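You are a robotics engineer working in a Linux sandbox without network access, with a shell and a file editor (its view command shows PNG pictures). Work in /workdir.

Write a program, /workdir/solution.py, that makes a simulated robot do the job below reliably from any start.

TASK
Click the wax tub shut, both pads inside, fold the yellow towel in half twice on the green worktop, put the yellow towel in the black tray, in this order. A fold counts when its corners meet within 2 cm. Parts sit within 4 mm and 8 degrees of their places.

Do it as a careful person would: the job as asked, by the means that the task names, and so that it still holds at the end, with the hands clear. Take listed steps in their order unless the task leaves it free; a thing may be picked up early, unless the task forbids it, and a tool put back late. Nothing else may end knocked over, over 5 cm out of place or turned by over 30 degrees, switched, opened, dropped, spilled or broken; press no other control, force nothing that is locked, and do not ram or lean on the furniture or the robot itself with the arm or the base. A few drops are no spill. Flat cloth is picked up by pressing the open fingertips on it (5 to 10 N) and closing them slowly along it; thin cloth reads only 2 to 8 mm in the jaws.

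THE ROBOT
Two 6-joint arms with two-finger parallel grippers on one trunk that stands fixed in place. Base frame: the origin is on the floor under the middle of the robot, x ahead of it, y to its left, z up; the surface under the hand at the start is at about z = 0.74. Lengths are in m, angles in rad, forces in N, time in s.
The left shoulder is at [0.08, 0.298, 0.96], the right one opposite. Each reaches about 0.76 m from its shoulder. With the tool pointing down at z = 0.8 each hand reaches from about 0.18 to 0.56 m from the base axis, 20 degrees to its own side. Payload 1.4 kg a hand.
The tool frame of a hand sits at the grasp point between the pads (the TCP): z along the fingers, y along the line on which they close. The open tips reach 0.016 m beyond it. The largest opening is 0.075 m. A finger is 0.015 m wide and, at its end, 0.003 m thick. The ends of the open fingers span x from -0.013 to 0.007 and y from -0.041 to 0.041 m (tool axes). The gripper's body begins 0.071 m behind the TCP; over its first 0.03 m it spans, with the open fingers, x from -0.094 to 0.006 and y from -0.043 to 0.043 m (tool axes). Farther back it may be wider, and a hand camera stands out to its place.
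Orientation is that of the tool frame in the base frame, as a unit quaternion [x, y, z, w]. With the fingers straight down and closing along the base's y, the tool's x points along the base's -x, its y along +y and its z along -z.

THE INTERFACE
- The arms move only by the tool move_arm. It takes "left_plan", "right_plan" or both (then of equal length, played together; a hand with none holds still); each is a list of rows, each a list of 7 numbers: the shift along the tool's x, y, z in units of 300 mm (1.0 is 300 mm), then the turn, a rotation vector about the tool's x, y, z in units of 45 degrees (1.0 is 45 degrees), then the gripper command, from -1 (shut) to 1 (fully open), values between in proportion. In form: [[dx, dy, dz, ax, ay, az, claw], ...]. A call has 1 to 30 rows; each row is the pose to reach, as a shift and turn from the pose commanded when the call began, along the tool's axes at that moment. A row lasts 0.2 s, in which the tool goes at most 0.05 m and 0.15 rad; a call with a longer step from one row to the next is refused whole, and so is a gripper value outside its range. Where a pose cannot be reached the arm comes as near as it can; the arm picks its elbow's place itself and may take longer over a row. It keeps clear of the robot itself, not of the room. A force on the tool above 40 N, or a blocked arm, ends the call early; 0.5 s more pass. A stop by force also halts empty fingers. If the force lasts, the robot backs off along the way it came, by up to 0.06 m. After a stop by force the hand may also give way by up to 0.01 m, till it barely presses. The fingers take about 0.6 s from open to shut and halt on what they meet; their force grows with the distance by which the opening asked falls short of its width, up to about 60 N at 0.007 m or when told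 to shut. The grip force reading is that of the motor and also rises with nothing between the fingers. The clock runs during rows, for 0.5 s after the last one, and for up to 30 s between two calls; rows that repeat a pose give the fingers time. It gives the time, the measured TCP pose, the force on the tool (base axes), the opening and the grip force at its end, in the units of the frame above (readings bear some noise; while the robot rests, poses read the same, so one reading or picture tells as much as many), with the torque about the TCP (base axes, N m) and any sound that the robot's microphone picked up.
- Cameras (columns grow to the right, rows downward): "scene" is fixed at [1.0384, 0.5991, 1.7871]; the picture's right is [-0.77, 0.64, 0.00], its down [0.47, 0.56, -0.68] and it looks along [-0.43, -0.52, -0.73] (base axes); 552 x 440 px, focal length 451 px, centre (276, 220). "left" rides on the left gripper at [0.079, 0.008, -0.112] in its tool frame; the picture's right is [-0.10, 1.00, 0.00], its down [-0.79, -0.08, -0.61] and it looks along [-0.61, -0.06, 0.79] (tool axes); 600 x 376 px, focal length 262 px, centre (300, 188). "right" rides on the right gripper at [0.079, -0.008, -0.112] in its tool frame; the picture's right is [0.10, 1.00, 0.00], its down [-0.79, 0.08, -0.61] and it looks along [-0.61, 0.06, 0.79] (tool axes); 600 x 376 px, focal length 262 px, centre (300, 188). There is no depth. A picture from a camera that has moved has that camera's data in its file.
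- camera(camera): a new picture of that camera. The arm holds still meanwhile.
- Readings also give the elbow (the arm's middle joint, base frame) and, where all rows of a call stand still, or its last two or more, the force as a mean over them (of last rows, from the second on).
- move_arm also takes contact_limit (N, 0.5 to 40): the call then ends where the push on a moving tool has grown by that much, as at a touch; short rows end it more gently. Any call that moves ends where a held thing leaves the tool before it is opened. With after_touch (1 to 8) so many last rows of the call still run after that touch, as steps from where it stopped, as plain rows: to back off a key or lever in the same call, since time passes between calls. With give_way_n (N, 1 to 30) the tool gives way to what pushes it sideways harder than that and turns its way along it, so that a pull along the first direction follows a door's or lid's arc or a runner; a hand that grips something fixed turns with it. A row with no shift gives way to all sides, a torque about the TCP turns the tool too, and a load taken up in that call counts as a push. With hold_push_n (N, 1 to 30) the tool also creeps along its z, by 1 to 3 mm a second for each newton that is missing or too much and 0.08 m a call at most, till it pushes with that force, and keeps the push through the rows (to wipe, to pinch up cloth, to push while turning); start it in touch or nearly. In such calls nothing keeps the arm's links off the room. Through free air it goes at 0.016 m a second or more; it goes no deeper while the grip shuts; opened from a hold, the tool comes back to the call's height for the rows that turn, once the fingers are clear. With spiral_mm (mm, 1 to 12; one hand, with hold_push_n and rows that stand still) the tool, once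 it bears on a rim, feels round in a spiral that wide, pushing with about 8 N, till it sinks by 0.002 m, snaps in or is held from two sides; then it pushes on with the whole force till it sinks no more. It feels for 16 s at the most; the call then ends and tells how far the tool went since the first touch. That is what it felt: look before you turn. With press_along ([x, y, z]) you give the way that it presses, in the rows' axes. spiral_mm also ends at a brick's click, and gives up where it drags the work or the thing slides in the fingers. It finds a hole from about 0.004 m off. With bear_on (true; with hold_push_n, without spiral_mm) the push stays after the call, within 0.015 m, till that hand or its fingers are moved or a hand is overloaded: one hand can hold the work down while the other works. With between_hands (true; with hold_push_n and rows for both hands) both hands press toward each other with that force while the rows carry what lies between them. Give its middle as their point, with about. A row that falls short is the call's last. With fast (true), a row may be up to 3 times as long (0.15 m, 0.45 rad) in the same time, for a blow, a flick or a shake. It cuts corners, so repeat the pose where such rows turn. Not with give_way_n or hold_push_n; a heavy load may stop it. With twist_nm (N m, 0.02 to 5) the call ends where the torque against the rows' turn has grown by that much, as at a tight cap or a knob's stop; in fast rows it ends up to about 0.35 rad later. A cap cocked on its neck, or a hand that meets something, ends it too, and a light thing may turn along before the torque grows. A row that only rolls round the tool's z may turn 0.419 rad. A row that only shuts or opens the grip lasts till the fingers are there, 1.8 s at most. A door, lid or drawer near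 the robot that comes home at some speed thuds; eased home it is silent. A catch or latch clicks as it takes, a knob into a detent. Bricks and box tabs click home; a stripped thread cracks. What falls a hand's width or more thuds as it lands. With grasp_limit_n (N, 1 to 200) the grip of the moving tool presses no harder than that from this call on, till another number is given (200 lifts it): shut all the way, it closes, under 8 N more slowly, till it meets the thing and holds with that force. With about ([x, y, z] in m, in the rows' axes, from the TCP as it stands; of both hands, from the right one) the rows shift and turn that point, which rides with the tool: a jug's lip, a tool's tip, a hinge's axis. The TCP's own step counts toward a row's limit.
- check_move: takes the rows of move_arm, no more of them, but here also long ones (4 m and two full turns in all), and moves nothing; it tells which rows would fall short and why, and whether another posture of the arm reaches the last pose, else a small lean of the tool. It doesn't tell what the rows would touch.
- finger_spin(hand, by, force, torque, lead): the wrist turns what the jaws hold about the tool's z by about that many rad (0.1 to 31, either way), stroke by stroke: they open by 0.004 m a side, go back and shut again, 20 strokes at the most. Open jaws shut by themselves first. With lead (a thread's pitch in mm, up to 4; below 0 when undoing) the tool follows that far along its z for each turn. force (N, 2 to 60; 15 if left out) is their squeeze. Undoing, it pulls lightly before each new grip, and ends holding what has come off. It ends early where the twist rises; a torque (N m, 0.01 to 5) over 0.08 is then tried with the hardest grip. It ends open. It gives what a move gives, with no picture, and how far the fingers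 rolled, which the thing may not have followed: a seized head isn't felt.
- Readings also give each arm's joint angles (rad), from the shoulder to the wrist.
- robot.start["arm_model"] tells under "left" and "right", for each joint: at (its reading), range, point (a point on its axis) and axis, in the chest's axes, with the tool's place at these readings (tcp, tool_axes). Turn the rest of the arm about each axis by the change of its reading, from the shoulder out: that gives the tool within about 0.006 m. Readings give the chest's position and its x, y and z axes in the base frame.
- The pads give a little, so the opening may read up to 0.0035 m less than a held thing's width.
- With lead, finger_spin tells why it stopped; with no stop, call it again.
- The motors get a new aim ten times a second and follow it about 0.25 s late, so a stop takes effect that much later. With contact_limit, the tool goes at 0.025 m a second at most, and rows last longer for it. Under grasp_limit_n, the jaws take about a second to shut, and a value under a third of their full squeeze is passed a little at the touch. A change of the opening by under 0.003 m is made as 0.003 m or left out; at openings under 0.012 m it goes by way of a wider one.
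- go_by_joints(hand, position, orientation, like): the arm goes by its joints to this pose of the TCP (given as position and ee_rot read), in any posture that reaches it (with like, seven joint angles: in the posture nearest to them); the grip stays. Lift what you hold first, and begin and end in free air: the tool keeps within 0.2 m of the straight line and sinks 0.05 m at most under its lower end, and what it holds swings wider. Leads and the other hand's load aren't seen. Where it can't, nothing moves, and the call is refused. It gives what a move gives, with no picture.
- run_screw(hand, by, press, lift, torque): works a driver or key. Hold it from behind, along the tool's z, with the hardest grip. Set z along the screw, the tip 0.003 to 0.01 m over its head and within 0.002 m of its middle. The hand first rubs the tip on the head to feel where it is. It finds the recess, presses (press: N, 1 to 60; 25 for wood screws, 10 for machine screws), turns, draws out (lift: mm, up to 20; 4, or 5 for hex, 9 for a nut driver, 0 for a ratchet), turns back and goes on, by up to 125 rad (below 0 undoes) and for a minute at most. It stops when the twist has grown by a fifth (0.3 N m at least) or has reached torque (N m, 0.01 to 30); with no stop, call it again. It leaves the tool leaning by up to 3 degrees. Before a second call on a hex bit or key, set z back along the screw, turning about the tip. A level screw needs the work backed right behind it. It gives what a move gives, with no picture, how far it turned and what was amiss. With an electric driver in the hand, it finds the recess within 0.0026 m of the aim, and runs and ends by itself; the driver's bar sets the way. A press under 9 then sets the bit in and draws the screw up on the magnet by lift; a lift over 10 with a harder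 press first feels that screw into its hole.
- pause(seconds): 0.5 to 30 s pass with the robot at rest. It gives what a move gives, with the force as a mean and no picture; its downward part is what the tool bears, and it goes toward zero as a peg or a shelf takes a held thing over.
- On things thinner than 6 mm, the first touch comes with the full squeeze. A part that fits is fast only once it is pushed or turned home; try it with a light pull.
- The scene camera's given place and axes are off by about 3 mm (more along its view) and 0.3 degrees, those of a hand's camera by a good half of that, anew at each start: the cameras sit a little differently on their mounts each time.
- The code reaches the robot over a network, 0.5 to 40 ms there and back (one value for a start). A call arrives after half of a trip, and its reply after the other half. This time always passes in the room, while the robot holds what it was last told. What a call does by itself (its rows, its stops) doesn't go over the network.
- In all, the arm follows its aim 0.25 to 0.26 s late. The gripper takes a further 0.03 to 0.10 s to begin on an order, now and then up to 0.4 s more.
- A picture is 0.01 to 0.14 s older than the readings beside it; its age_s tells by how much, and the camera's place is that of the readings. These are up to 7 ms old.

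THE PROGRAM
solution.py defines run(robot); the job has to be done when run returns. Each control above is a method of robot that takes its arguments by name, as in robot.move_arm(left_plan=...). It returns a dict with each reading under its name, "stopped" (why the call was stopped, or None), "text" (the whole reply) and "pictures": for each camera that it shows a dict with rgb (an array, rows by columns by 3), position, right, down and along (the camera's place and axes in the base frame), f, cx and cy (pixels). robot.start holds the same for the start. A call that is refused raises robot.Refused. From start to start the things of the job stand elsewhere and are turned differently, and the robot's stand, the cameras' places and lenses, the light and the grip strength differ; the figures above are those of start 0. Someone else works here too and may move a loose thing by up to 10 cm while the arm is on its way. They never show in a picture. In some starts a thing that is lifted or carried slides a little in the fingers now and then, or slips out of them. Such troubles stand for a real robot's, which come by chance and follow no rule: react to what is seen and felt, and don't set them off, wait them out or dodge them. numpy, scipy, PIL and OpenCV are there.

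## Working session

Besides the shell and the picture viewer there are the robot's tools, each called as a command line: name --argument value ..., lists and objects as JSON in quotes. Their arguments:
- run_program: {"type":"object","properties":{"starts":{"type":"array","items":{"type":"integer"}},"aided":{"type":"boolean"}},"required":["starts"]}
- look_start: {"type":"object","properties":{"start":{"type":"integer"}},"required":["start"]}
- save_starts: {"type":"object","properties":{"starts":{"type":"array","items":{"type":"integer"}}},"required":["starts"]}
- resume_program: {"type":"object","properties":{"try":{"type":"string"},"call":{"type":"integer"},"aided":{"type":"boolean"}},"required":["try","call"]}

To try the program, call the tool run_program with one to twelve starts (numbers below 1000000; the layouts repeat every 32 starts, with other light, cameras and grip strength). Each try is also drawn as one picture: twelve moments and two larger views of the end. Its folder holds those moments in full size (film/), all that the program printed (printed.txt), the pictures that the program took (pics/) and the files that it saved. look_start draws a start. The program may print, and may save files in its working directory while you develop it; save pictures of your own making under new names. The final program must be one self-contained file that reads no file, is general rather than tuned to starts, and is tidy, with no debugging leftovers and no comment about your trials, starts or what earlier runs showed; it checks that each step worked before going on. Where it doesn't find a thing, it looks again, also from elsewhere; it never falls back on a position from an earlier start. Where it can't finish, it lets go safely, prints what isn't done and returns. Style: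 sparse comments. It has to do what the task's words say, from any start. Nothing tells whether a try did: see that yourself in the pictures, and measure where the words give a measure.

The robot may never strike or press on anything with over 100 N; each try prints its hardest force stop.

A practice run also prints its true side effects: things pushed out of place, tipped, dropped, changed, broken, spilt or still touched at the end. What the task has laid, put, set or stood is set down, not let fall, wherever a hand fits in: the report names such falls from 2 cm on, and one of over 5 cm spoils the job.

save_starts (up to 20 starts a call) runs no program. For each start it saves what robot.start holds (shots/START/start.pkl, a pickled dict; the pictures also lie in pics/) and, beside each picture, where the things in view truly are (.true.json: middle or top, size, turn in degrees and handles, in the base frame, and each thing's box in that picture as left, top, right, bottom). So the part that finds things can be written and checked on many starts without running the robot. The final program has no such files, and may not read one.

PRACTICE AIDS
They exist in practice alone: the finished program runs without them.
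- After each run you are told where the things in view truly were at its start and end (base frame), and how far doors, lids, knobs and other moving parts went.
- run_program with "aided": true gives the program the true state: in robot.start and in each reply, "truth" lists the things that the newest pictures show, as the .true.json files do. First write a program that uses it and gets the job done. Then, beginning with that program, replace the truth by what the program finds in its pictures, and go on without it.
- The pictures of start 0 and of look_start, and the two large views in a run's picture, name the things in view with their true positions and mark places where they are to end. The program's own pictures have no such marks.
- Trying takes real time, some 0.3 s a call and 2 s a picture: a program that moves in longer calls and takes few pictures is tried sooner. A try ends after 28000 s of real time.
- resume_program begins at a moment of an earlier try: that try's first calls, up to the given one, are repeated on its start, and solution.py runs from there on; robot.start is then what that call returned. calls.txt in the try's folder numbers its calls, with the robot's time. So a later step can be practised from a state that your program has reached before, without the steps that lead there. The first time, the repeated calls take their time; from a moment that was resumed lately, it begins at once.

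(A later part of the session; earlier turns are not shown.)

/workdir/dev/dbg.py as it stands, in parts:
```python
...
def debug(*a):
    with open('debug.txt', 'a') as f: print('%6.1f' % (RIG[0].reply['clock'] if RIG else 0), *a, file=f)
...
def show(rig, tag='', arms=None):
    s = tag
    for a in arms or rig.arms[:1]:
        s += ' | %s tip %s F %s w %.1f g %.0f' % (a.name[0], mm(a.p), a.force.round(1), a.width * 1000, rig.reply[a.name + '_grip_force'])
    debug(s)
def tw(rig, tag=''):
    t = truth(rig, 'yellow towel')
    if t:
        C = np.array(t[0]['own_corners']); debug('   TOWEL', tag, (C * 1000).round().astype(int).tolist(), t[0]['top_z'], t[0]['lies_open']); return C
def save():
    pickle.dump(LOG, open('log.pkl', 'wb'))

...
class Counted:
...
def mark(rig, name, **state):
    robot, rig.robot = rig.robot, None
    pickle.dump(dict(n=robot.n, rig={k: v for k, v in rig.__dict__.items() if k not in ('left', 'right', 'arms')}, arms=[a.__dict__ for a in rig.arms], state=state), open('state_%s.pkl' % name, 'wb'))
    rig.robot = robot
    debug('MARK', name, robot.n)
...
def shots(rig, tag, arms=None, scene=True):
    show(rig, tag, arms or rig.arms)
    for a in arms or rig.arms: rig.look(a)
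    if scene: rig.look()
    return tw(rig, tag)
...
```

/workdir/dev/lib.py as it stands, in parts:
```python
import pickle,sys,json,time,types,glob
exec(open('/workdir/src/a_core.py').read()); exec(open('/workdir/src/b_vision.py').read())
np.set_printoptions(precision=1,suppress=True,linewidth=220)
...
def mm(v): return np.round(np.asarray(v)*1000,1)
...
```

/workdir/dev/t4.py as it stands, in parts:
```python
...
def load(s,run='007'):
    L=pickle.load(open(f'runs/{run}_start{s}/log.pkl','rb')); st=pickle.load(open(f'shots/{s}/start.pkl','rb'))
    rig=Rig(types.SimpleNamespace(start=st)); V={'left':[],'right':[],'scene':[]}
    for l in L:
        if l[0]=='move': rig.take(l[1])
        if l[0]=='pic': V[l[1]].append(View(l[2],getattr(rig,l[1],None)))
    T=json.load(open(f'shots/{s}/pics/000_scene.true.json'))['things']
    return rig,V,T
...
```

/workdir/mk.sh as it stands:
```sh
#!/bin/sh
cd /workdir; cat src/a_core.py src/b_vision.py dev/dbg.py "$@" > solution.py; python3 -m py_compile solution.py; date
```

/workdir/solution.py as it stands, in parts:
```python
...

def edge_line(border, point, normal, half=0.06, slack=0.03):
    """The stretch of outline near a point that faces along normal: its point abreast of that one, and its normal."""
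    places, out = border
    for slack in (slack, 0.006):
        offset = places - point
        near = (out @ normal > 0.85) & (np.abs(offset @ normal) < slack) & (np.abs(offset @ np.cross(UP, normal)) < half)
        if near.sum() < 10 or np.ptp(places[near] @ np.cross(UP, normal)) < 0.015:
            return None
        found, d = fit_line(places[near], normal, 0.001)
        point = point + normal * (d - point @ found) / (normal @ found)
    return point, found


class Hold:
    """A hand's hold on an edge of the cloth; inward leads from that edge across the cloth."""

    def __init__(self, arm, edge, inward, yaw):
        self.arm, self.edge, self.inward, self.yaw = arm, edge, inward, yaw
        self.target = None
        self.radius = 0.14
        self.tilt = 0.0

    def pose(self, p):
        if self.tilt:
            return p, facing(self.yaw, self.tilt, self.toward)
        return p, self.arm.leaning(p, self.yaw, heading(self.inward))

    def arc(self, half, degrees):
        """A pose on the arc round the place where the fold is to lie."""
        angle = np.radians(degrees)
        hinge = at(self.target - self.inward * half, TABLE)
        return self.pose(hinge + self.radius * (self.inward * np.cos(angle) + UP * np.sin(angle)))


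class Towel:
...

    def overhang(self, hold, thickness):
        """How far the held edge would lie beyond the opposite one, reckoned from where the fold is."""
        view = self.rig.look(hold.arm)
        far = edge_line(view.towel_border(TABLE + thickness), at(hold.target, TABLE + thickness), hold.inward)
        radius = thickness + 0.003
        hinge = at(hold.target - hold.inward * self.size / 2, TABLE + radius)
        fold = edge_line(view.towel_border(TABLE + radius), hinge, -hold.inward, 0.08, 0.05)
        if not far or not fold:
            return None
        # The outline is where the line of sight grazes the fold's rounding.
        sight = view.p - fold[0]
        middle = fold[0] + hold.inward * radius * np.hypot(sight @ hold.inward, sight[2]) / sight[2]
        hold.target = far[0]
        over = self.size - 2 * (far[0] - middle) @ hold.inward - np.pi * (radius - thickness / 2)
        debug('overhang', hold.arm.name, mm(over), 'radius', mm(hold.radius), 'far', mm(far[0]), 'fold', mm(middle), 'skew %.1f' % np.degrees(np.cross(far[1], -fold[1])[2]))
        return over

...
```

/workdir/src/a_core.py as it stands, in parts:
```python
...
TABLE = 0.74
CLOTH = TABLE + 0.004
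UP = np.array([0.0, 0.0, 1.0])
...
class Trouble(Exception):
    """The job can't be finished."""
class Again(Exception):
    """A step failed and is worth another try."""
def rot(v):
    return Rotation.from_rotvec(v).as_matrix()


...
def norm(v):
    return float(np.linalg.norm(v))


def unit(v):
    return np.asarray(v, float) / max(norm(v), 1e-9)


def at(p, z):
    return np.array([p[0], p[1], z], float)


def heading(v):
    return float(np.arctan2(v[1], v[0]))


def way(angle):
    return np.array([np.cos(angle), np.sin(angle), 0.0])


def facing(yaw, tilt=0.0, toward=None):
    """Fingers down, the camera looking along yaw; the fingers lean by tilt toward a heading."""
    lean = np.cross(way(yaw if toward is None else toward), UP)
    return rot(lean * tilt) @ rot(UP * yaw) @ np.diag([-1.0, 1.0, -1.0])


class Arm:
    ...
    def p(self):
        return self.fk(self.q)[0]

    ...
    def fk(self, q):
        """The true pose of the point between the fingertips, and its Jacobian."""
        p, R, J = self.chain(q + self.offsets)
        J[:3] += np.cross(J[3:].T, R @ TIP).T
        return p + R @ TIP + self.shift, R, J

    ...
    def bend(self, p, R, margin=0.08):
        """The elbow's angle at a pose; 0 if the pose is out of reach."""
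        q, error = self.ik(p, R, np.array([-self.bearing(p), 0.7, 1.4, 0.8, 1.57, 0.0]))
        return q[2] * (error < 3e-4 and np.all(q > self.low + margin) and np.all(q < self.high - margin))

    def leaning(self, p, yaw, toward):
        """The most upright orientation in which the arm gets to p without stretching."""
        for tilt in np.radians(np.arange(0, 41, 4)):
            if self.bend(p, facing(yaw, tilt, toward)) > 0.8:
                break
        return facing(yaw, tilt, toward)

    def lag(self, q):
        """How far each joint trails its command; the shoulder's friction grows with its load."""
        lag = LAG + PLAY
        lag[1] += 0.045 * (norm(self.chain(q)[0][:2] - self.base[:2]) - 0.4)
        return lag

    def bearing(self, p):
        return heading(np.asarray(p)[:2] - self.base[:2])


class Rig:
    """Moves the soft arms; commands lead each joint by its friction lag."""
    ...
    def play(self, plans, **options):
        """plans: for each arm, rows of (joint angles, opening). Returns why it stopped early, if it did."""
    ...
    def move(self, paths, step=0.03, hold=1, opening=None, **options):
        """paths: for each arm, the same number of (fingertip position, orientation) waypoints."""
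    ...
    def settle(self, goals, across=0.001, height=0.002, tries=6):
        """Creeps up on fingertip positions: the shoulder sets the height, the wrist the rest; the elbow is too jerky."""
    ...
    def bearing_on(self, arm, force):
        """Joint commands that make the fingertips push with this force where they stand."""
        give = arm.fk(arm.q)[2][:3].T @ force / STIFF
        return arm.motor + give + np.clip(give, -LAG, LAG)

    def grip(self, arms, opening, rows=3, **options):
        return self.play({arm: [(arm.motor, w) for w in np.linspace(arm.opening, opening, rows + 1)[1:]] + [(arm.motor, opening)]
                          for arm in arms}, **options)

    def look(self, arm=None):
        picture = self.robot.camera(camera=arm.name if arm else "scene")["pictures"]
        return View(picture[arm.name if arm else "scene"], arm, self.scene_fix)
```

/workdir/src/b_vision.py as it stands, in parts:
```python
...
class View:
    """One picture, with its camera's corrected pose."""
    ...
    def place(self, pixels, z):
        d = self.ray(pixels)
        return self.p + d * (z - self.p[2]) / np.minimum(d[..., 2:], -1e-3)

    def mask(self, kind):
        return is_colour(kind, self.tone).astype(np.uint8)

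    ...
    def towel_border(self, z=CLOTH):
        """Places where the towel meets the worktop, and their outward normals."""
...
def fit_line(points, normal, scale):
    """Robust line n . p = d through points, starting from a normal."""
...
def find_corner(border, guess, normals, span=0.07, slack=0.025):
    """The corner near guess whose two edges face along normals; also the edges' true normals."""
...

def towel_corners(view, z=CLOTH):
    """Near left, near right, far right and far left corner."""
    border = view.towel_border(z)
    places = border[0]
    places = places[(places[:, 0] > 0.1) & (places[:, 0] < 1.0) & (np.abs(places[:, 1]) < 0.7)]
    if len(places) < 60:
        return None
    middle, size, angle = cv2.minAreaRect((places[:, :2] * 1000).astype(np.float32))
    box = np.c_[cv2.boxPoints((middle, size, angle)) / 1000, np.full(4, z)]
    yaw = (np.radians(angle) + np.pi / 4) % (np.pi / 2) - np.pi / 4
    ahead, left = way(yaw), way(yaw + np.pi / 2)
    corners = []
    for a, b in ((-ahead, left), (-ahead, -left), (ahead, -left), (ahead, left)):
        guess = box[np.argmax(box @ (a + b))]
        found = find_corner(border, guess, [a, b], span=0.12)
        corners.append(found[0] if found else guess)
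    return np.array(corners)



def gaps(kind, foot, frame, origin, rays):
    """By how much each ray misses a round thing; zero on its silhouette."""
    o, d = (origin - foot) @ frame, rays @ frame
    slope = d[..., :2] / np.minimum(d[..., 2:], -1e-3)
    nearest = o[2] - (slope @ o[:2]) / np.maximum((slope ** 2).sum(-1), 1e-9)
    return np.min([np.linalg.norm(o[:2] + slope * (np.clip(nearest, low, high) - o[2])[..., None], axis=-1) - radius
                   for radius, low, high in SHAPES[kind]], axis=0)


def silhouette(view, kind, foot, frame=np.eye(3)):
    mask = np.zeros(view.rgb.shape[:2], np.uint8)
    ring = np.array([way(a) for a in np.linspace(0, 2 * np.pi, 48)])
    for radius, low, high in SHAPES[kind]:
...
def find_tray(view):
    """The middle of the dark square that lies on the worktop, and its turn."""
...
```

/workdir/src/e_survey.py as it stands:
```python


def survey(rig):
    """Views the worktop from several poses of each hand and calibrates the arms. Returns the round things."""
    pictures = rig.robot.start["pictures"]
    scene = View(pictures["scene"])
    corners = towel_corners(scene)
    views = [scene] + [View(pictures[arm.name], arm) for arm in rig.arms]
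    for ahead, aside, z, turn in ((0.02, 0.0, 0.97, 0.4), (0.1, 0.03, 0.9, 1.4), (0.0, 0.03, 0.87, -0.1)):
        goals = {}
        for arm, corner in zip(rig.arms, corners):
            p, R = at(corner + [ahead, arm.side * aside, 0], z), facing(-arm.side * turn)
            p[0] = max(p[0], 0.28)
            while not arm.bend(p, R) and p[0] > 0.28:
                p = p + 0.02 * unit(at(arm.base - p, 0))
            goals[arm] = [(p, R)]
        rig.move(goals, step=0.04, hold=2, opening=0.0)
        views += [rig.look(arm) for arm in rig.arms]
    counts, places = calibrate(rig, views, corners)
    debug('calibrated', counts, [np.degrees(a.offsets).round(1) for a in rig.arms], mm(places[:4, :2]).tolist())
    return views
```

View /workdir/dev/v.png

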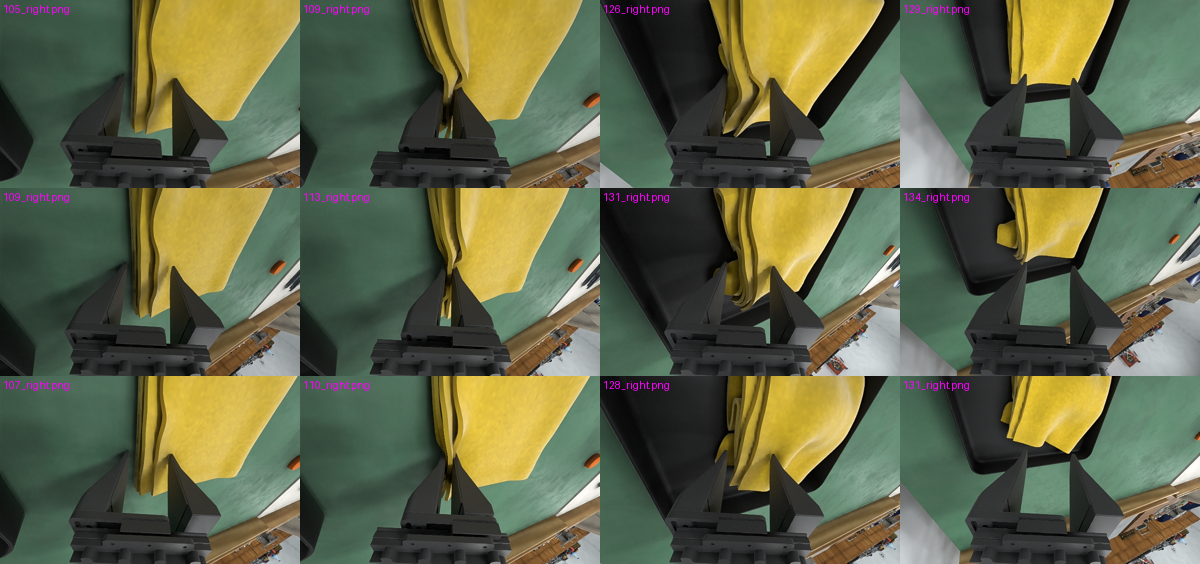

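```bash
cd /workdir && python3 - <<'E'
s=open('src/a_core.py').read()
a=s.index("    def leaning("); b=s.index("    def lag(self")
s=s[:a]+'''    def leaning(self, p, R, toward):
        """Leans an orientation toward a heading till the arm gets to p without stretching."""
        for tilt in np.radians(np.arange(0, 37, 4)):
            leant = rot(np.cross(way(toward), UP) * tilt) @ R
            if self.bend(p, leant) > 0.8:
                break
        return leant

'''+s[b:]
s=s.replace('''    def look(self, arm=None):
        picture''','''    def park(self, arms, opening=None):
        """Takes the hands up and aside, out of the scene camera's way."""
        paths = {}
        for arm in arms:
            above = at(arm.p, max(arm.p[2], TABLE + 0.12))
            paths[arm] = [(above, arm.leaning(above, arm.R, arm.bearing(above))), (np.array([0.29, arm.side * 0.38, 0.93]), facing(0))]
        self.move(paths, step=0.04, opening=opening)

    def look(self, arm=None):
        picture''')
open('src/a_core.py','w').write(s)

s=open('src/b_vision.py').read()
s=s.replace('''def towel_corners(view''','''def edge_line(border, point, normal, half=0.06, slack=0.03):
    """The stretch of outline near a point that faces along normal: its point abreast of that one, and its normal."""
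    places, out = border
    along = np.cross(UP, normal)
    for slack in (slack, 0.006):
        offset = places - point
        near = (out @ normal > 0.85) & (np.abs(offset @ normal) < slack) & (np.abs(offset @ along) < half)
        if near.sum() < 10 or np.ptp(places[near] @ along) < 0.015:
            return None
        found, d = fit_line(places[near], normal, 0.001)
        point = point + normal * (d - point @ found) / (normal @ found)
    return point, found


def towel_corners(view''')
s=s.replace('''    return np.array(corners)



def gaps''','''    return np.array(corners)


def towel_axes(corners):
    left = unit(at(corners[0] + corners[3] - corners[1] - corners[2], 0))
    return np.cross(left, UP), left


def worktop_edge(view):
    """The x of the worktop's near edge."""
    labels, stats = cv2.connectedComponentsWithStats(cv2.erode(view.mask("green"), np.ones((3, 3), np.uint8)))[1:3]
    v, u = np.nonzero(labels == 1 + np.argmax(stats[1:, cv2.CC_STAT_AREA]))
    return np.percentile(view.place(np.c_[u, v], TABLE)[:, 0], 0.3) - 0.005


def gaps''')
open('src/b_vision.py','w').write(s)
E
cat > src/d_towel.py <<'E'


class Hold:
    """A hand's hold on an edge of the cloth; inward leads from that edge across the cloth."""

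    def __init__(self, arm, edge, inward, yaw, bite, tilt=0.0):
        self.arm, self.edge, self.inward, self.yaw = arm, edge, inward, yaw
        self.opening, self.tilt = bite + 0.006, tilt
        self.toward = heading(inward)
        self.target = None
        self.radius = 0.14

    def pose(self, p):
        return p, self.arm.leaning(p, facing(self.yaw, self.tilt, heading(self.inward)), self.toward)

    def over(self, height):
        """The pose with the outer fingertip so high above the worktop, just outside the edge."""
        jaws = self.inward * np.cos(self.tilt) + UP * np.sin(self.tilt)
        return self.pose(at(self.edge - self.inward * 0.006, TABLE + height) + jaws * self.opening / 2)

    def arc(self, half, degrees):
        """A pose on the arc round the place where the fold is to lie."""
        angle = np.radians(degrees)
        hinge = at(self.target - self.inward * half, TABLE)
        return self.pose(hinge + self.radius * (self.inward * np.cos(angle) + UP * np.sin(angle)))


class Towel:
    """Both hands fold the near edge onto the far one, the left folds the strip, the right lays it in the tray."""

    def __init__(self, rig, size):
        self.rig, self.size = rig, size

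    def find(self, layers):
        for _ in range(2):
            self.rig.park(self.rig.arms)
            scene = self.rig.look()
            corners = towel_corners(scene, TABLE + 0.004 * layers)
            if corners is not None:
                debug('find', mm(corners[:, :2]).tolist()); tw(self.rig)
                return scene, corners
        raise Trouble("the towel can't be found")

    def approach(self, holds, locate, heights):
        """Comes down over the edges; locate(hold, view) tells where a hand's edge really is."""
        rig = self.rig
        for height, slack in zip(heights, (0.03, 0.008)):
            rig.move({h.arm: [h.over(height)] for h in holds}, opening=holds[0].opening, hold=2)
            for hold in holds:
                edge = locate(hold, rig.look(hold.arm))
                debug('approach', hold.arm.name, mm(hold.edge), edge is not None and mm(edge))
                if edge is None or norm(edge[:2] - hold.edge[:2]) > slack:
                    raise Again("the towel isn't where it was seen")
                hold.edge = edge

    def pinch(self, holds, height):
        """Sets one finger on the cloth and the other on the worktop beside it, presses, and shuts them slowly."""
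        rig, arms = self.rig, [hold.arm for hold in holds]
        rig.move({h.arm: [h.over(height)] for h in holds}, step=0.012, opening=holds[0].opening)
        rig.settle({h.arm: h.over(height)[0] for h in holds}, across=0.0015, height=0.005)
        rig.move({h.arm: [h.over(-0.002)] for h in holds}, step=0.005)
        for _ in range(4):
            rig.play({arm: [(rig.bearing_on(arm, -7 * UP), arm.opening)] * 2 for arm in arms})
            shots(rig, 'pressed', arms, False)
            plans = {}
            for hold, arm in zip(holds, arms):
                # A tilted hand has to sink as it shuts, to keep its outer finger down.
                sink = np.linalg.pinv(arm.fk(arm.q)[2]) @ np.r_[-UP * np.sin(hold.tilt) * arm.opening / 2, 0, 0, 0]
                plans[arm] = [(arm.sent + sink * t, arm.opening * (1 - t)) for t in np.linspace(0, 1, 17 if hold.tilt else 9)[1:]]
            if not rig.play(plans, grasp_limit_n=200):
                break
            for arm in arms:
                arm.opening = arm.width
        rig.grip(arms, 0.0, rows=1)
        show(rig, 'shut', arms)

    def carry(self, paths, step=0.02, hold=1):
        """Moves with the cloth in hand."""
        for _ in range(3):
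            stop = self.rig.move(paths, step=step, hold=hold)
            if any(arm.width < 0.0012 for arm in paths):
                raise Again("the towel has slipped")
            if not stop:
                return
            paths = {arm: path[-1:] for arm, path in paths.items()}
        raise Again("the hand is held up")

    def lift(self, holds, height):
        self.carry({h.arm: [(at(h.arm.p, TABLE + height), h.arm.R)] for h in holds}, step=0.012)
        shots(self.rig, 'lift', [h.arm for h in holds], False)

    def overhang(self, hold, layers):
        """How far the held edge would lie beyond the opposite one, reckoned from where the fold is."""
        view = self.rig.look(hold.arm)
        top, radius = TABLE + 0.0045 * layers, 0.01 * layers - 0.003
        far = edge_line(view.towel_border(top), at(hold.target, top), hold.inward)
        hinge = at(hold.target - hold.inward * self.size / 2, TABLE + radius)
        fold = edge_line(view.towel_border(TABLE + radius), hinge, -hold.inward, 0.08, 0.05)
        if not far or not fold:
            debug('overhang', far, fold)
            return 0.0
        # The outline is where the line of sight grazes the fold's rounding.
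        sight = view.p - fold[0]
        spine = fold[0] + hold.inward * radius * (np.hypot(sight @ hold.inward, sight[2]) / sight[2] - 1)
        hold.target = far[0]
        over = self.size - 2 * (far[0] - spine) @ hold.inward + 0.002
        debug('overhang', hold.arm.name, mm(over), 'radius', mm(hold.radius), 'far', mm(far[0]), 'fold', mm(spine), 'skew %.1f' % np.degrees(np.cross(far[1], -fold[1])[2]))
        return over

    def lay(self, holds, layers):
        """Lays the held edge on the opposite one; while the fold is out of place, lifts it and lays it anew."""
        half, angles = self.size / 2, (90, 65, 42, 22, 7 + 2 * layers)
        for left in range(4, -1, -1):
            self.carry({h.arm: [h.arc(half, angle) for angle in angles] for h in holds})
            overs = [self.overhang(hold, layers) for hold in holds]
            show(self.rig, 'laid', [h.arm for h in holds]); tw(self.rig, 'laid')
            if not left or max(map(abs, overs)) < 0.011 - 0.001 * left:
                return
            back = (25, 45, 75, 100, 65) if max(overs) > 0.006 else (25,)
            self.carry({h.arm: [h.arc(half, angle) for angle in back] for h in holds}, step=0.025, hold=0)
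            angles = angles[-3:]
            for hold, over in zip(holds, overs):
                hold.radius -= np.clip(0.7 * over, -0.02, 0.02)

    def first_fold(self, attempt):
        rig, inset = self.rig, 0.015
        scene, corners = self.find(1)
        ahead, left = towel_axes(corners)
        holds = [Hold(arm, corner - left * arm.side * inset, ahead, heading(-left * arm.side), 0.029 + 0.004 * attempt)
                 for arm, corner in zip(rig.arms, corners)]

        def near_corner(hold, view):
            side = left * hold.arm.side
            found = find_corner(view.towel_border(), hold.edge + side * inset, [-ahead, side])
            return found and found[0] - side * inset

        self.approach(holds, near_corner, (0.07, 0.035))
        self.pinch(holds, 0.02)
        self.lift(holds, 0.04)
        # The far edge is drawn within reach, as far as leaves the fold on the worktop.
        far = max(0.49, worktop_edge(scene) + 0.028 + self.size / 2 * (1 + abs(left[0])))
        middle = (holds[0].edge + holds[1].edge) / 2
        middle = middle + ahead * (max(far - 0.25, 0.228 + self.size / 2 * abs(left[0])) - middle[0])
        self.carry({h.arm: [h.pose(at(middle + left * h.arm.side * (self.size / 2 - inset - 0.002), TABLE + 0.17))] for h in holds})
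        for hold in holds:
            hold.target = hold.arm.p + ahead * 0.25
        self.carry({h.arm: [h.arc(self.size / 2, 90)] for h in holds})
        for hold in holds:
            side = left * hold.arm.side
            found = find_corner(rig.look(hold.arm).towel_border(), at(hold.target + side * inset, CLOTH), [ahead, side], 0.12, 0.05)
            debug('far', mm(hold.target), found and mm(found[0]))
            if not found:
                raise Again("a far corner can't be seen")
            hold.target = found[0] - side * inset - left * P.get('sigma', 0.003)
        tw(rig, 'far')
        left = unit(holds[0].target - holds[1].target)
        for hold in holds:
            hold.inward, hold.yaw = np.cross(left, UP), heading(-left * hold.arm.side)
        self.lay(holds, 1)
        rig.grip(rig.arms, 0.035, rows=2); shots(rig, 'open', None, False)
        # The open fingers comb the rolled-up edge flat.
        rig.move({h.arm: [h.pose(at(h.arm.p + h.inward * 0.045, TABLE + 0.027))] for h in holds}, step=0.012)
        rig.move({h.arm: [h.pose(at(h.arm.p - h.inward * 0.04, TABLE + 0.1))] for h in holds}); shots(rig, 'FOLD1', None, False)

    def short_edge(self, arm, corner, inward, ahead, back, bite, tilt, layers):
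        """Takes hold of a side edge, so far back from its far corner."""
        hold = Hold(arm, corner - ahead * back, inward, heading(ahead), bite, tilt)

        def locate(hold, view):
            top = TABLE + 0.0055 * layers
            rim = edge_line(view.towel_border(top), at(hold.edge + ahead * back + inward * 0.08, top), ahead)
            edge = edge_line(view.towel_border(TABLE + 0.003 * layers), hold.edge, -inward, 0.05)
            if edge:
                return edge[0] + ahead * ((rim[0] - edge[0]) @ ahead - back if rim else 0)

        self.approach([hold], locate, (0.09, 0.05))
        self.pinch([hold], 0.015 + 0.004 * layers)
        return hold

    def second_fold(self, attempt):
        rig, arm, back = self.rig, self.rig.left, self.size / 4 - 0.004
        scene, corners = self.find(2)
        ahead, left = towel_axes(corners)
        tray = find_tray(scene)
        hold = self.short_edge(arm, corners[3], -left, ahead, back, 0.038 + 0.004 * attempt, 0.15, 2)
        self.lift([hold], 0.04)
        # The right edge is drawn within reach and clear of the tray.
        target = corners[2] - ahead * back + left * 0.02
        while norm((target + left * 0.05 - arm.base)[:2]) > 0.55 or tray and target[1] < tray[0][1] + 0.21:
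            target = target + left * 0.005
        top = at(target + left * 0.255, TABLE + 0.16)
        self.carry({arm: [hold.pose(at(min(hold.edge, top, key=lambda p: p @ left), TABLE + 0.12)), hold.pose(top)]})
        hold.target = target
        self.carry({arm: [hold.arc(self.size / 2, 100)]})
        found = find_corner(rig.look(arm).towel_border(TABLE + 0.008), at(target + ahead * back, TABLE + 0.008), [-left, ahead], 0.12, 0.05)
        debug('far', mm(target + ahead * back), found); tw(rig, 'far')
        if not found:
            raise Again("the far corner can't be seen")
        ahead = np.cross(UP, found[1][0])
        hold.target, hold.inward, hold.yaw = found[0] - ahead * back, found[1][0], heading(ahead)
        self.lay([hold], 2); rig.look()
        rig.grip([arm], 0.055, rows=2); shots(rig, 'open', [arm], False)
        rig.move({arm: [hold.pose(arm.p + hold.inward * 0.01 + UP * 0.03), hold.pose(at(arm.p - hold.inward * 0.02, TABLE + 0.12))]}, step=0.015)
        shots(rig, 'FOLD2', [arm], False)

    def stow(self, attempt):
        rig, arm, back = self.rig, self.rig.right, self.size / 4 - 0.01
        scene, corners = self.find(4)
        ahead, left = towel_axes(corners)
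        tray, turn = find_tray(scene)
        hold = self.short_edge(arm, corners[2], left, ahead, back, 0.05 + 0.004 * attempt, 0.3, 4)
        view = rig.look(arm)
        spine = edge_line(view.towel_border(TABLE + 0.025), at(hold.edge + left * self.size / 2, TABLE + 0.025), left, 0.08, 0.05)
        length = (spine[0] - arm.p) @ left if spine else 0.15
        debug('length', mm(length), spine)
        self.lift([hold], 0.04)
        hold.toward = 0.0
        self.carry({arm: [hold.pose(at(hold.edge + left * s, TABLE + z)) for s, z in ((0.045, 0.09), (0.09, 0.16), (0.1, length + 0.075))]})
        shots(rig, 'hang', [arm])
        ahead, left = way(turn), way(turn + np.pi / 2)
        hold.yaw, hold.inward = turn, left
        middle = tray + ahead * (self.size / 4 - back)
        self.carry({arm: [hold.pose(middle + left * 0.085 + UP * (length + 0.075))]}, hold=3); shots(rig, 'over', [arm])
        # The stack's foot touches down near the left wall and is drawn along a little, so that no layer buckles.
        path = [middle + left * (0.088 - 0.0001 * (90 - angle) - length * np.cos(np.radians(angle))) + UP * (0.02 + length * np.sin(np.radians(angle)))
                for angle in (90, 75, 60, 45, 30, 15)] + [middle + left * (0.09 - length + 0.015) + UP * 0.03]
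        self.carry({arm: [hold.pose(p) for p in path[:4]]}, step=0.015); shots(rig, 'mid', [arm])
        self.carry({arm: [hold.pose(p) for p in path[4:]]}, step=0.015); shots(rig, 'down', [arm])
        rig.grip([arm], 0.05, rows=4); shots(rig, 'open', [arm])
        rig.move({arm: [hold.pose(at(arm.p, TABLE + 0.14))]}, step=0.015); shots(rig, 'STOWED', [arm])
E
cat > dev/f5.py <<'E'

P = {}
def run(robot):
    rig = Rig(Counted(robot))
    try:
        survey(rig)
        towel = Towel(rig, 0.356)
        towel.first_fold(0); mark(rig, 'folded')
        towel.second_fold(0); mark(rig, 'folded2')
        towel.stow(0)
    except (Again, Trouble) as e:
        debug('AGAIN', e); shots(rig, 'end')
    finally:
        save()
E
./mk.sh src/d_towel.py src/e_survey.py dev/f5.py; cat > dev/t13.py <<'E'
exec(open('/workdir/dev/lib.py').read())
for s in range(32):
    st=pickle.load(open(f'shots/{s}/start.pkl','rb'))
    T=json.load(open(f'shots/{s}/pics/000_scene.true.json'))['things']
    top=[t for t in T if 'worktop' in t['name']][0]['top']
    v=View(st['pictures']['scene']); C=towel_corners(v)
    print(s, mm(worktop_edge(v)-top[0]+.335), mm(np.mean([norm(C[i]-C[(i+1)%4]) for i in (1,2,3)])), end='; ')
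E
python3 dev/t13.py
```

```text
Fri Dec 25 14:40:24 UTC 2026
0 0.4 356.0; 1 -3.7 358.1; 2 6.9 354.6; 3 2.4 357.9; 4 -11.9 358.3; 5 -6.0 357.8; 6 -11.2 356.4; 7 -4.5 358.8; 8 -6.7 360.1; 9 -1.1 356.1; 10 17.7 356.0; 11 11.4 354.6; 12 -13.4 357.7; 13 -1.4 358.5; 14 5.1 356.1; 15 1.9 356.2; 16 1.7 357.6; 17 8.0 356.6; 18 13.1 355.8; 19 9.1 355.0; 20 -13.6 355.9; 21 -7.8 358.3; 22 -5.3 357.6; 23 -7.6 358.5; 24 -7.1 358.6; 25 0.0 358.0; 26 -0.6 357.5; 27 7.0 356.2; 28 -16.4 360.7; 29 2.3 357.5; 30 8.8 354.5; 31 -2.0 354.4; 
```

run_program --starts '[1,4,12,19,22,26]' --aided true

```text
start 1: the program ran to its end; ended at 100 s after 88 calls; force stops 0; side effects: none; picture: runs/024_start1/film.png
truly, at the start (base frame, m): wax tub middle [0.474, 0.49, 0.772], turned -164.0 degrees; wax pad middle [0.36, 0.364, 0.748], turned -97.0 degrees; wax pad middle [0.516, 0.244, 0.748], turned 112.0 degrees; tub lid middle [0.497, 0.383, 0.747], turned -170.0 degrees; yellow towel middle [0.548, 0.026, 0.744], its own corners [[0.344, 0.162, 0.744], [0.402, -0.176, 0.743], [0.754, -0.119, 0.745], [0.692, 0.231, 0.744]], 98% lying open; green worktop top [0.652, 0.0, 0.74], turned -90.0 degrees; black tray top [0.51, -0.35, 0.744], turned -90.0 degrees
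truly, at the end (base frame, m): wax tub middle [0.474, 0.49, 0.772], turned -164.0 degrees; wax pad middle [0.36, 0.364, 0.748], turned -97.0 degrees; wax pad middle [0.516, 0.244, 0.748], turned 112.0 degrees; tub lid middle [0.497, 0.383, 0.747], turned -170.0 degrees; yellow towel middle [0.47, -0.05, 0.753], its own corners [[0.566, -0.11, 0.761], [0.578, -0.107, 0.756], [0.575, -0.111, 0.743], [0.545, -0.098, 0.782]], 26% lying open; green worktop top [0.652, 0.0, 0.74], turned -90.0 degrees; black tray top [0.51, -0.35, 0.744], turned -90.0 degrees; black tray middle [0.51, -0.35, 0.76], turned -90.0 degrees

start 4: the program ran to its end; ended at 155 s after 129 calls; force stops 0; side effects: none; picture: runs/024_start4/film.png
truly, at the start (base frame, m): wax tub middle [0.419, 0.174, 0.772], turned 169.0 degrees; wax pad middle [0.602, 0.212, 0.748], turned 180.0 degrees; wax pad middle [0.515, 0.113, 0.748], turned 36.0 degrees; tub lid middle [0.298, 0.3, 0.747], turned 16.0 degrees; yellow towel middle [0.476, -0.146, 0.744], its own corners [[0.281, 0.003, 0.744], [0.318, -0.339, 0.743], [0.673, -0.303, 0.745], [0.632, 0.05, 0.744]], 98% lying open; green worktop top [0.602, -0.15, 0.74], turned -90.0 degrees; black tray top [0.46, -0.5, 0.744], turned -90.0 degrees; red tray middle [0.36, 0.76, 0.753], turned -90.0 degrees
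truly, at the end (base frame, m): wax tub middle [0.419, 0.174, 0.772], turned 169.0 degrees; wax pad middle [0.602, 0.212, 0.748], turned 180.0 degrees; wax pad middle [0.515, 0.113, 0.748], turned 36.0 degrees; tub lid middle [0.298, 0.3, 0.747], turned 16.0 degrees; yellow towel middle [0.475, -0.5, 0.759], its own corners [[0.542, -0.591, 0.754], [0.517, -0.611, 0.752], [0.494, -0.601, 0.748], [0.546, -0.585, 0.757]], 25% lying open; green worktop top [0.602, -0.15, 0.74], turned -90.0 degrees; black tray top [0.46, -0.5, 0.744], turned -90.0 degrees; black tray middle [0.46, -0.5, 0.76], turned -90.0 degrees; red tray middle [0.36, 0.76, 0.753], turned -90.0 degrees

start 12: the program ran to its end; ended at 153 s after 118 calls; force stops 0; side effects: none; picture: runs/024_start12/film.png
truly, at the start (base frame, m): wax tub middle [0.291, 0.423, 0.772], turned 179.0 degrees; wax pad middle [0.339, 0.567, 0.748], turned 116.0 degrees; wax pad middle [0.33, 0.327, 0.748], turned -132.0 degrees; tub lid middle [0.546, 0.355, 0.747], turned 164.0 degrees; yellow towel middle [0.479, 0.054, 0.744], its own corners [[0.289, 0.209, 0.744], [0.315, -0.134, 0.743], [0.671, -0.109, 0.745], [0.641, 0.245, 0.744]], 98% lying open; green worktop top [0.552, 0.05, 0.74], turned -90.0 degrees; black tray top [0.41, -0.3, 0.744], turned -90.0 degrees; black tray middle [0.41, -0.3, 0.76], turned -90.0 degrees
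truly, at the end (base frame, m): wax tub middle [0.291, 0.423, 0.772], turned 179.0 degrees; wax pad middle [0.339, 0.567, 0.748], turned 116.0 degrees; wax pad middle [0.33, 0.327, 0.748], turned -132.0 degrees; tub lid middle [0.546, 0.355, 0.747], turned 164.0 degrees; yellow towel middle [0.412, -0.296, 0.764], its own corners [[0.494, -0.381, 0.764], [0.472, -0.373, 0.749], [0.443, -0.385, 0.747], [0.491, -0.374, 0.77]], 22% lying open; green worktop top [0.552, 0.05, 0.74], turned -90.0 degrees; black tray top [0.41, -0.3, 0.744], turned -90.0 degrees; black tray middle [0.41, -0.3, 0.76], turned -90.0 degrees

start 19: the program ran to its end; ended at 147 s after 114 calls; force stops 0; side effects: none; picture: runs/024_start19/film.png
truly, at the start (base frame, m): wax tub middle [0.488, 0.405, 0.772], turned 141.0 degrees; wax pad middle [0.659, 0.24, 0.748], turned 0.0 degrees; wax pad middle [0.575, 0.167, 0.748], turned 83.0 degrees; tub lid middle [0.394, 0.114, 0.747], turned 21.0 degrees; yellow towel middle [0.594, -0.083, 0.744], its own corners [[0.394, 0.059, 0.744], [0.442, -0.28, 0.743], [0.796, -0.234, 0.745], [0.744, 0.118, 0.744]], 98% lying open; green worktop top [0.652, -0.1, 0.74], turned -90.0 degrees; black tray top [0.51, -0.45, 0.744], turned -90.0 degrees
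truly, at the end (base frame, m): wax tub middle [0.488, 0.405, 0.772], turned 141.0 degrees; wax pad middle [0.659, 0.24, 0.748], turned 0.0 degrees; wax pad middle [0.575, 0.167, 0.748], turned 83.0 degrees; tub lid middle [0.394, 0.114, 0.747], turned 21.0 degrees; yellow towel middle [0.529, -0.466, 0.759], its own corners [[0.576, -0.565, 0.791], [0.575, -0.574, 0.781], [0.577, -0.574, 0.766], [0.581, -0.554, 0.792]], 24% lying open; green worktop top [0.652, -0.1, 0.74], turned -90.0 degrees; black tray top [0.51, -0.45, 0.744], turned -90.0 degrees; black tray middle [0.51, -0.45, 0.76], turned -90.0 degrees

start 22: the program ran to its end; ended at 125 s after 113 calls; force stops 0; side effects: none; picture: runs/024_start22/film.png
truly, at the start (base frame, m): wax tub middle [0.308, 0.513, 0.772], turned -179.0 degrees; wax pad middle [0.348, 0.246, 0.748], turned 36.0 degrees; wax pad middle [0.491, 0.424, 0.748], turned 131.0 degrees; tub lid middle [0.335, 0.374, 0.747], turned -47.0 degrees; yellow towel middle [0.431, 0.003, 0.744], its own corners [[0.233, 0.148, 0.744], [0.276, -0.192, 0.743], [0.631, -0.151, 0.745], [0.584, 0.202, 0.744]], 98% lying open; green worktop top [0.502, 0.0, 0.74], turned -90.0 degrees; black tray top [0.36, -0.35, 0.744], turned -90.0 degrees; black tray middle [0.36, -0.35, 0.76], turned -90.0 degrees
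truly, at the end (base frame, m): wax tub middle [0.308, 0.513, 0.772], turned -179.0 degrees; wax pad middle [0.348, 0.246, 0.748], turned 36.0 degrees; wax pad middle [0.491, 0.424, 0.748], turned 131.0 degrees; tub lid middle [0.335, 0.374, 0.747], turned -47.0 degrees; yellow towel middle [0.406, -0.252, 0.763], its own corners [[0.528, -0.302, 0.758], [0.503, -0.141, 0.743], [0.504, -0.132, 0.756], [0.436, -0.46, 0.749]], 41% lying open; green worktop top [0.502, 0.0, 0.74], turned -90.0 degrees; black tray top [0.357, -0.355, 0.744], turned -91.0 degrees; black tray middle [0.357, -0.355, 0.76], turned -91.0 degrees

start 26: the program ran to its end; ended at 118 s after 102 calls; force stops 0; side effects: none; picture: runs/024_start26/film.png
truly, at the start (base frame, m): wax tub middle [0.566, 0.531, 0.772], turned 18.0 degrees; wax pad middle [0.428, 0.481, 0.748], turned -167.0 degrees; wax pad middle [0.462, 0.326, 0.748], turned 41.0 degrees; tub lid middle [0.33, 0.576, 0.747], turned -132.0 degrees; yellow towel middle [0.452, 0.058, 0.744], its own corners [[0.254, 0.202, 0.744], [0.298, -0.138, 0.743], [0.652, -0.095, 0.745], [0.604, 0.258, 0.744]], 98% lying open; green worktop top [0.552, 0.05, 0.74], turned -90.0 degrees; black tray top [0.41, -0.3, 0.744], turned -90.0 degrees; black tray middle [0.41, -0.3, 0.76], turned -90.0 degrees
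truly, at the end (base frame, m): wax tub middle [0.566, 0.531, 0.772], turned 18.0 degrees; wax pad middle [0.428, 0.481, 0.748], turned -167.0 degrees; wax pad middle [0.462, 0.326, 0.748], turned 41.0 degrees; tub lid middle [0.33, 0.576, 0.747], turned -132.0 degrees; yellow towel middle [0.413, -0.301, 0.763], its own corners [[0.484, -0.393, 0.76], [0.442, -0.393, 0.76], [0.436, -0.399, 0.757], [0.49, -0.381, 0.764]], 23% lying open; green worktop top [0.552, 0.05, 0.74], turned -90.0 degrees; black tray top [0.41, -0.3, 0.744], turned -90.0 degrees; black tray middle [0.41, -0.3, 0.76], turned -90.0 degrees
```

```bash
cd /workdir; cat > dev/cr.py <<'E'
import sys,glob,re
import numpy as np
tags=sys.argv[2] if len(sys.argv)>2 else 'FOLD1|FOLD2|STOWED'
for d in sorted(glob.glob('/workdir/runs/%s_*'%sys.argv[1])):
    print('==',d.split('/')[-1]); ov=[]
    for l in open(d+'/debug.txt'):
        if re.search('AGAIN|STOP|VARIANT',l): print('  ',l[:100].strip())
        m=re.search(r'overhang (\w)\w+ (\S+) radius (\S+)',l)
        if m: ov.append('%s%.0f@%.0f'%(m[1],float(m[2]),float(m[3])))
        if ' shut |' in l: ov.append('w'+'/'.join(re.findall(r' w (\S+)',l)))
        m=re.search(r'length (\S+)',l)
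        if m: ov.append('len'+m[1])
        m=re.search(r'TOWEL (%s) (\[\[.*\]\]) (\S+) (\S+)'%tags,l)
        if m:
            A,B,C,D=np.array(eval(m[2]))
            if np.linalg.norm(C-D)>200: s='A-D %s B-C %s'%(A-D,B-C); mx=max(np.linalg.norm((A-D)[:2]),np.linalg.norm((B-C)[:2]))
            else: s='B%s A%s D%s C@%s'%(B-C,A-C,D-C,C); mx=max(np.linalg.norm((p-q)[:2]) for p in (A,B,C,D) for q in (A,B,C,D))
            print('  %6s max %2.0f %s top %s'%(m[1],mx,re.sub(r'\s+',' ',s),m[3]),' '.join(ov)); ov=[]
    p=open(d+'/printed.txt').read().strip()
    if p: print('   PRINTED',p[-200:])
E
python3 dev/cr.py 024 'FOLD1|FOLD2|hang|STOWED'
```

```text
== 024_start1
   FOLD1 max 13 A-D [ 9 -10 3] B-C [ 4 3 11] top 0.758 w3.0/2.7 l-9@140 r3@140 l2@146 r3@138
   FOLD2 max 34 B[ 3 4 13] A[-9 1 18] D[-30 13 39] C@[ 575 -111 743] top 0.784 w6.5 l-12@140 l12@148 l-16@140 l10@151 l-9@144
   99.9 AGAIN a place is out of reach
== 024_start12
   FOLD1 max 13 A-D [ 8 -10 5] B-C [-2 -3 7] top 0.757 w3.2/3.6 l-7@140 r11@140 l-9@145 r15@132 l-5@152 r10@122 l-6@155 r8@116
   FOLD2 max  9 B[-2 -3 6] A[ 2 -9 14] D[-4 -4 19] C@[503 -85 744] top 0.773 w5.9 l0@140
    hang max 24 B[-3 -2 18] A[-2 4 45] D[-5 22 52] C@[486 -33 950] top 1.002 w12.6 len146.0
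  STOWED max 51 B[29 12 2] A[51 4 17] D[48 11 23] C@[ 443 -385 747] top 0.795 
== 024_start19
   FOLD1 max  3 A-D [ 0 -2 9] B-C [-3 0 11] top 0.756 w3.8/4.5 l-7@140 r8@140 l0@145 r7@134
   FOLD2 max 18 B[-1 1 6] A[ 0 -8 12] D[-3 10 18] C@[ 554 -102 745] top 0.775 w8.3 l-9@140 l14@146 l-7@136
    hang max 38 B[ 1 16 15] A[-6 19 24] D[ 5 38 34] C@[517 -52 966] top 1.0 w11.5 len136.5
  STOWED max 21 B[-2 0 15] A[-1 9 25] D[ 4 20 26] C@[ 577 -574 766] top 0.794 
== 024_start22
   27.0 STOP stopped in row 4 (right hand): the held thing left the tool; the commanded pose is now t
   FOLD1 max  9 A-D [-1 -9 6] B-C [ 1 7 13] top 0.757 w3.1/2.5 l-5@140 r0@140
   FOLD2 max 54 B[4 4 6] A[ 17 -48 1] D[ 18 -39 6] C@[ 524 -135 743] top 0.768 w6.0 l-12@140 l-51@149
    hang max 76 A-D [ 29 -70 -231] B-C [ 3 2 10] top 1.022 w2.3 len186.6
  STOWED max 183 A-D [ 92 158 9] B-C [ -1 -9 -13] top 0.793 
== 024_start26
   FOLD1 max  5 A-D [ 1 -4 6] B-C [1 5 6] top 0.754 w4.3/4.1 l-6@140 r-5@140
   FOLD2 max 12 B[1 5 6] A[ 6 -6 15] D[ 4 6 19] C@[523 -84 744] top 0.774 w9.2 l6@140
    hang max 30 B[-10 4 21] A[ 7 25 38] D[ 5 30 45] C@[495 -40 959] top 1.004 w8.3 len145.8
  STOWED max 57 B[6 6 3] A[48 6 3] D[54 18 7] C@[ 436 -399 757] top 0.796 
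== 024_start4
   35.0 STOP stopped in row 7 (left hand): the held thing left the tool; the commanded pose is now th
   37.5 STOP stopped in row 2 (left hand): the held thing left the tool; the commanded pose is now th
   FOLD1 max 10 A-D [-5 -9 7] B-C [-5 -5 10] top 0.764 w3.1/2.4 l-2@140 r-19@140 l19@141 r-3@154 l1@128 r-11@155 l18@127 r10@163 l8@115 r-4@156
   FOLD2 max 116 B[-7 -4 10] A[-3 12 19] D[-73 90 20] C@[ 505 -158 744] top 0.775 w5.0
    hang max 86 B[-16 -11 25] A[ 6 38 29] D[-59 62 -25] C@[484 -84 944] top 0.977 w9.4 len143.6
  STOWED max 54 B[ 23 -10 4] A[48 10 6] D[52 16 9] C@[ 494 -601 748] top 0.787 
```

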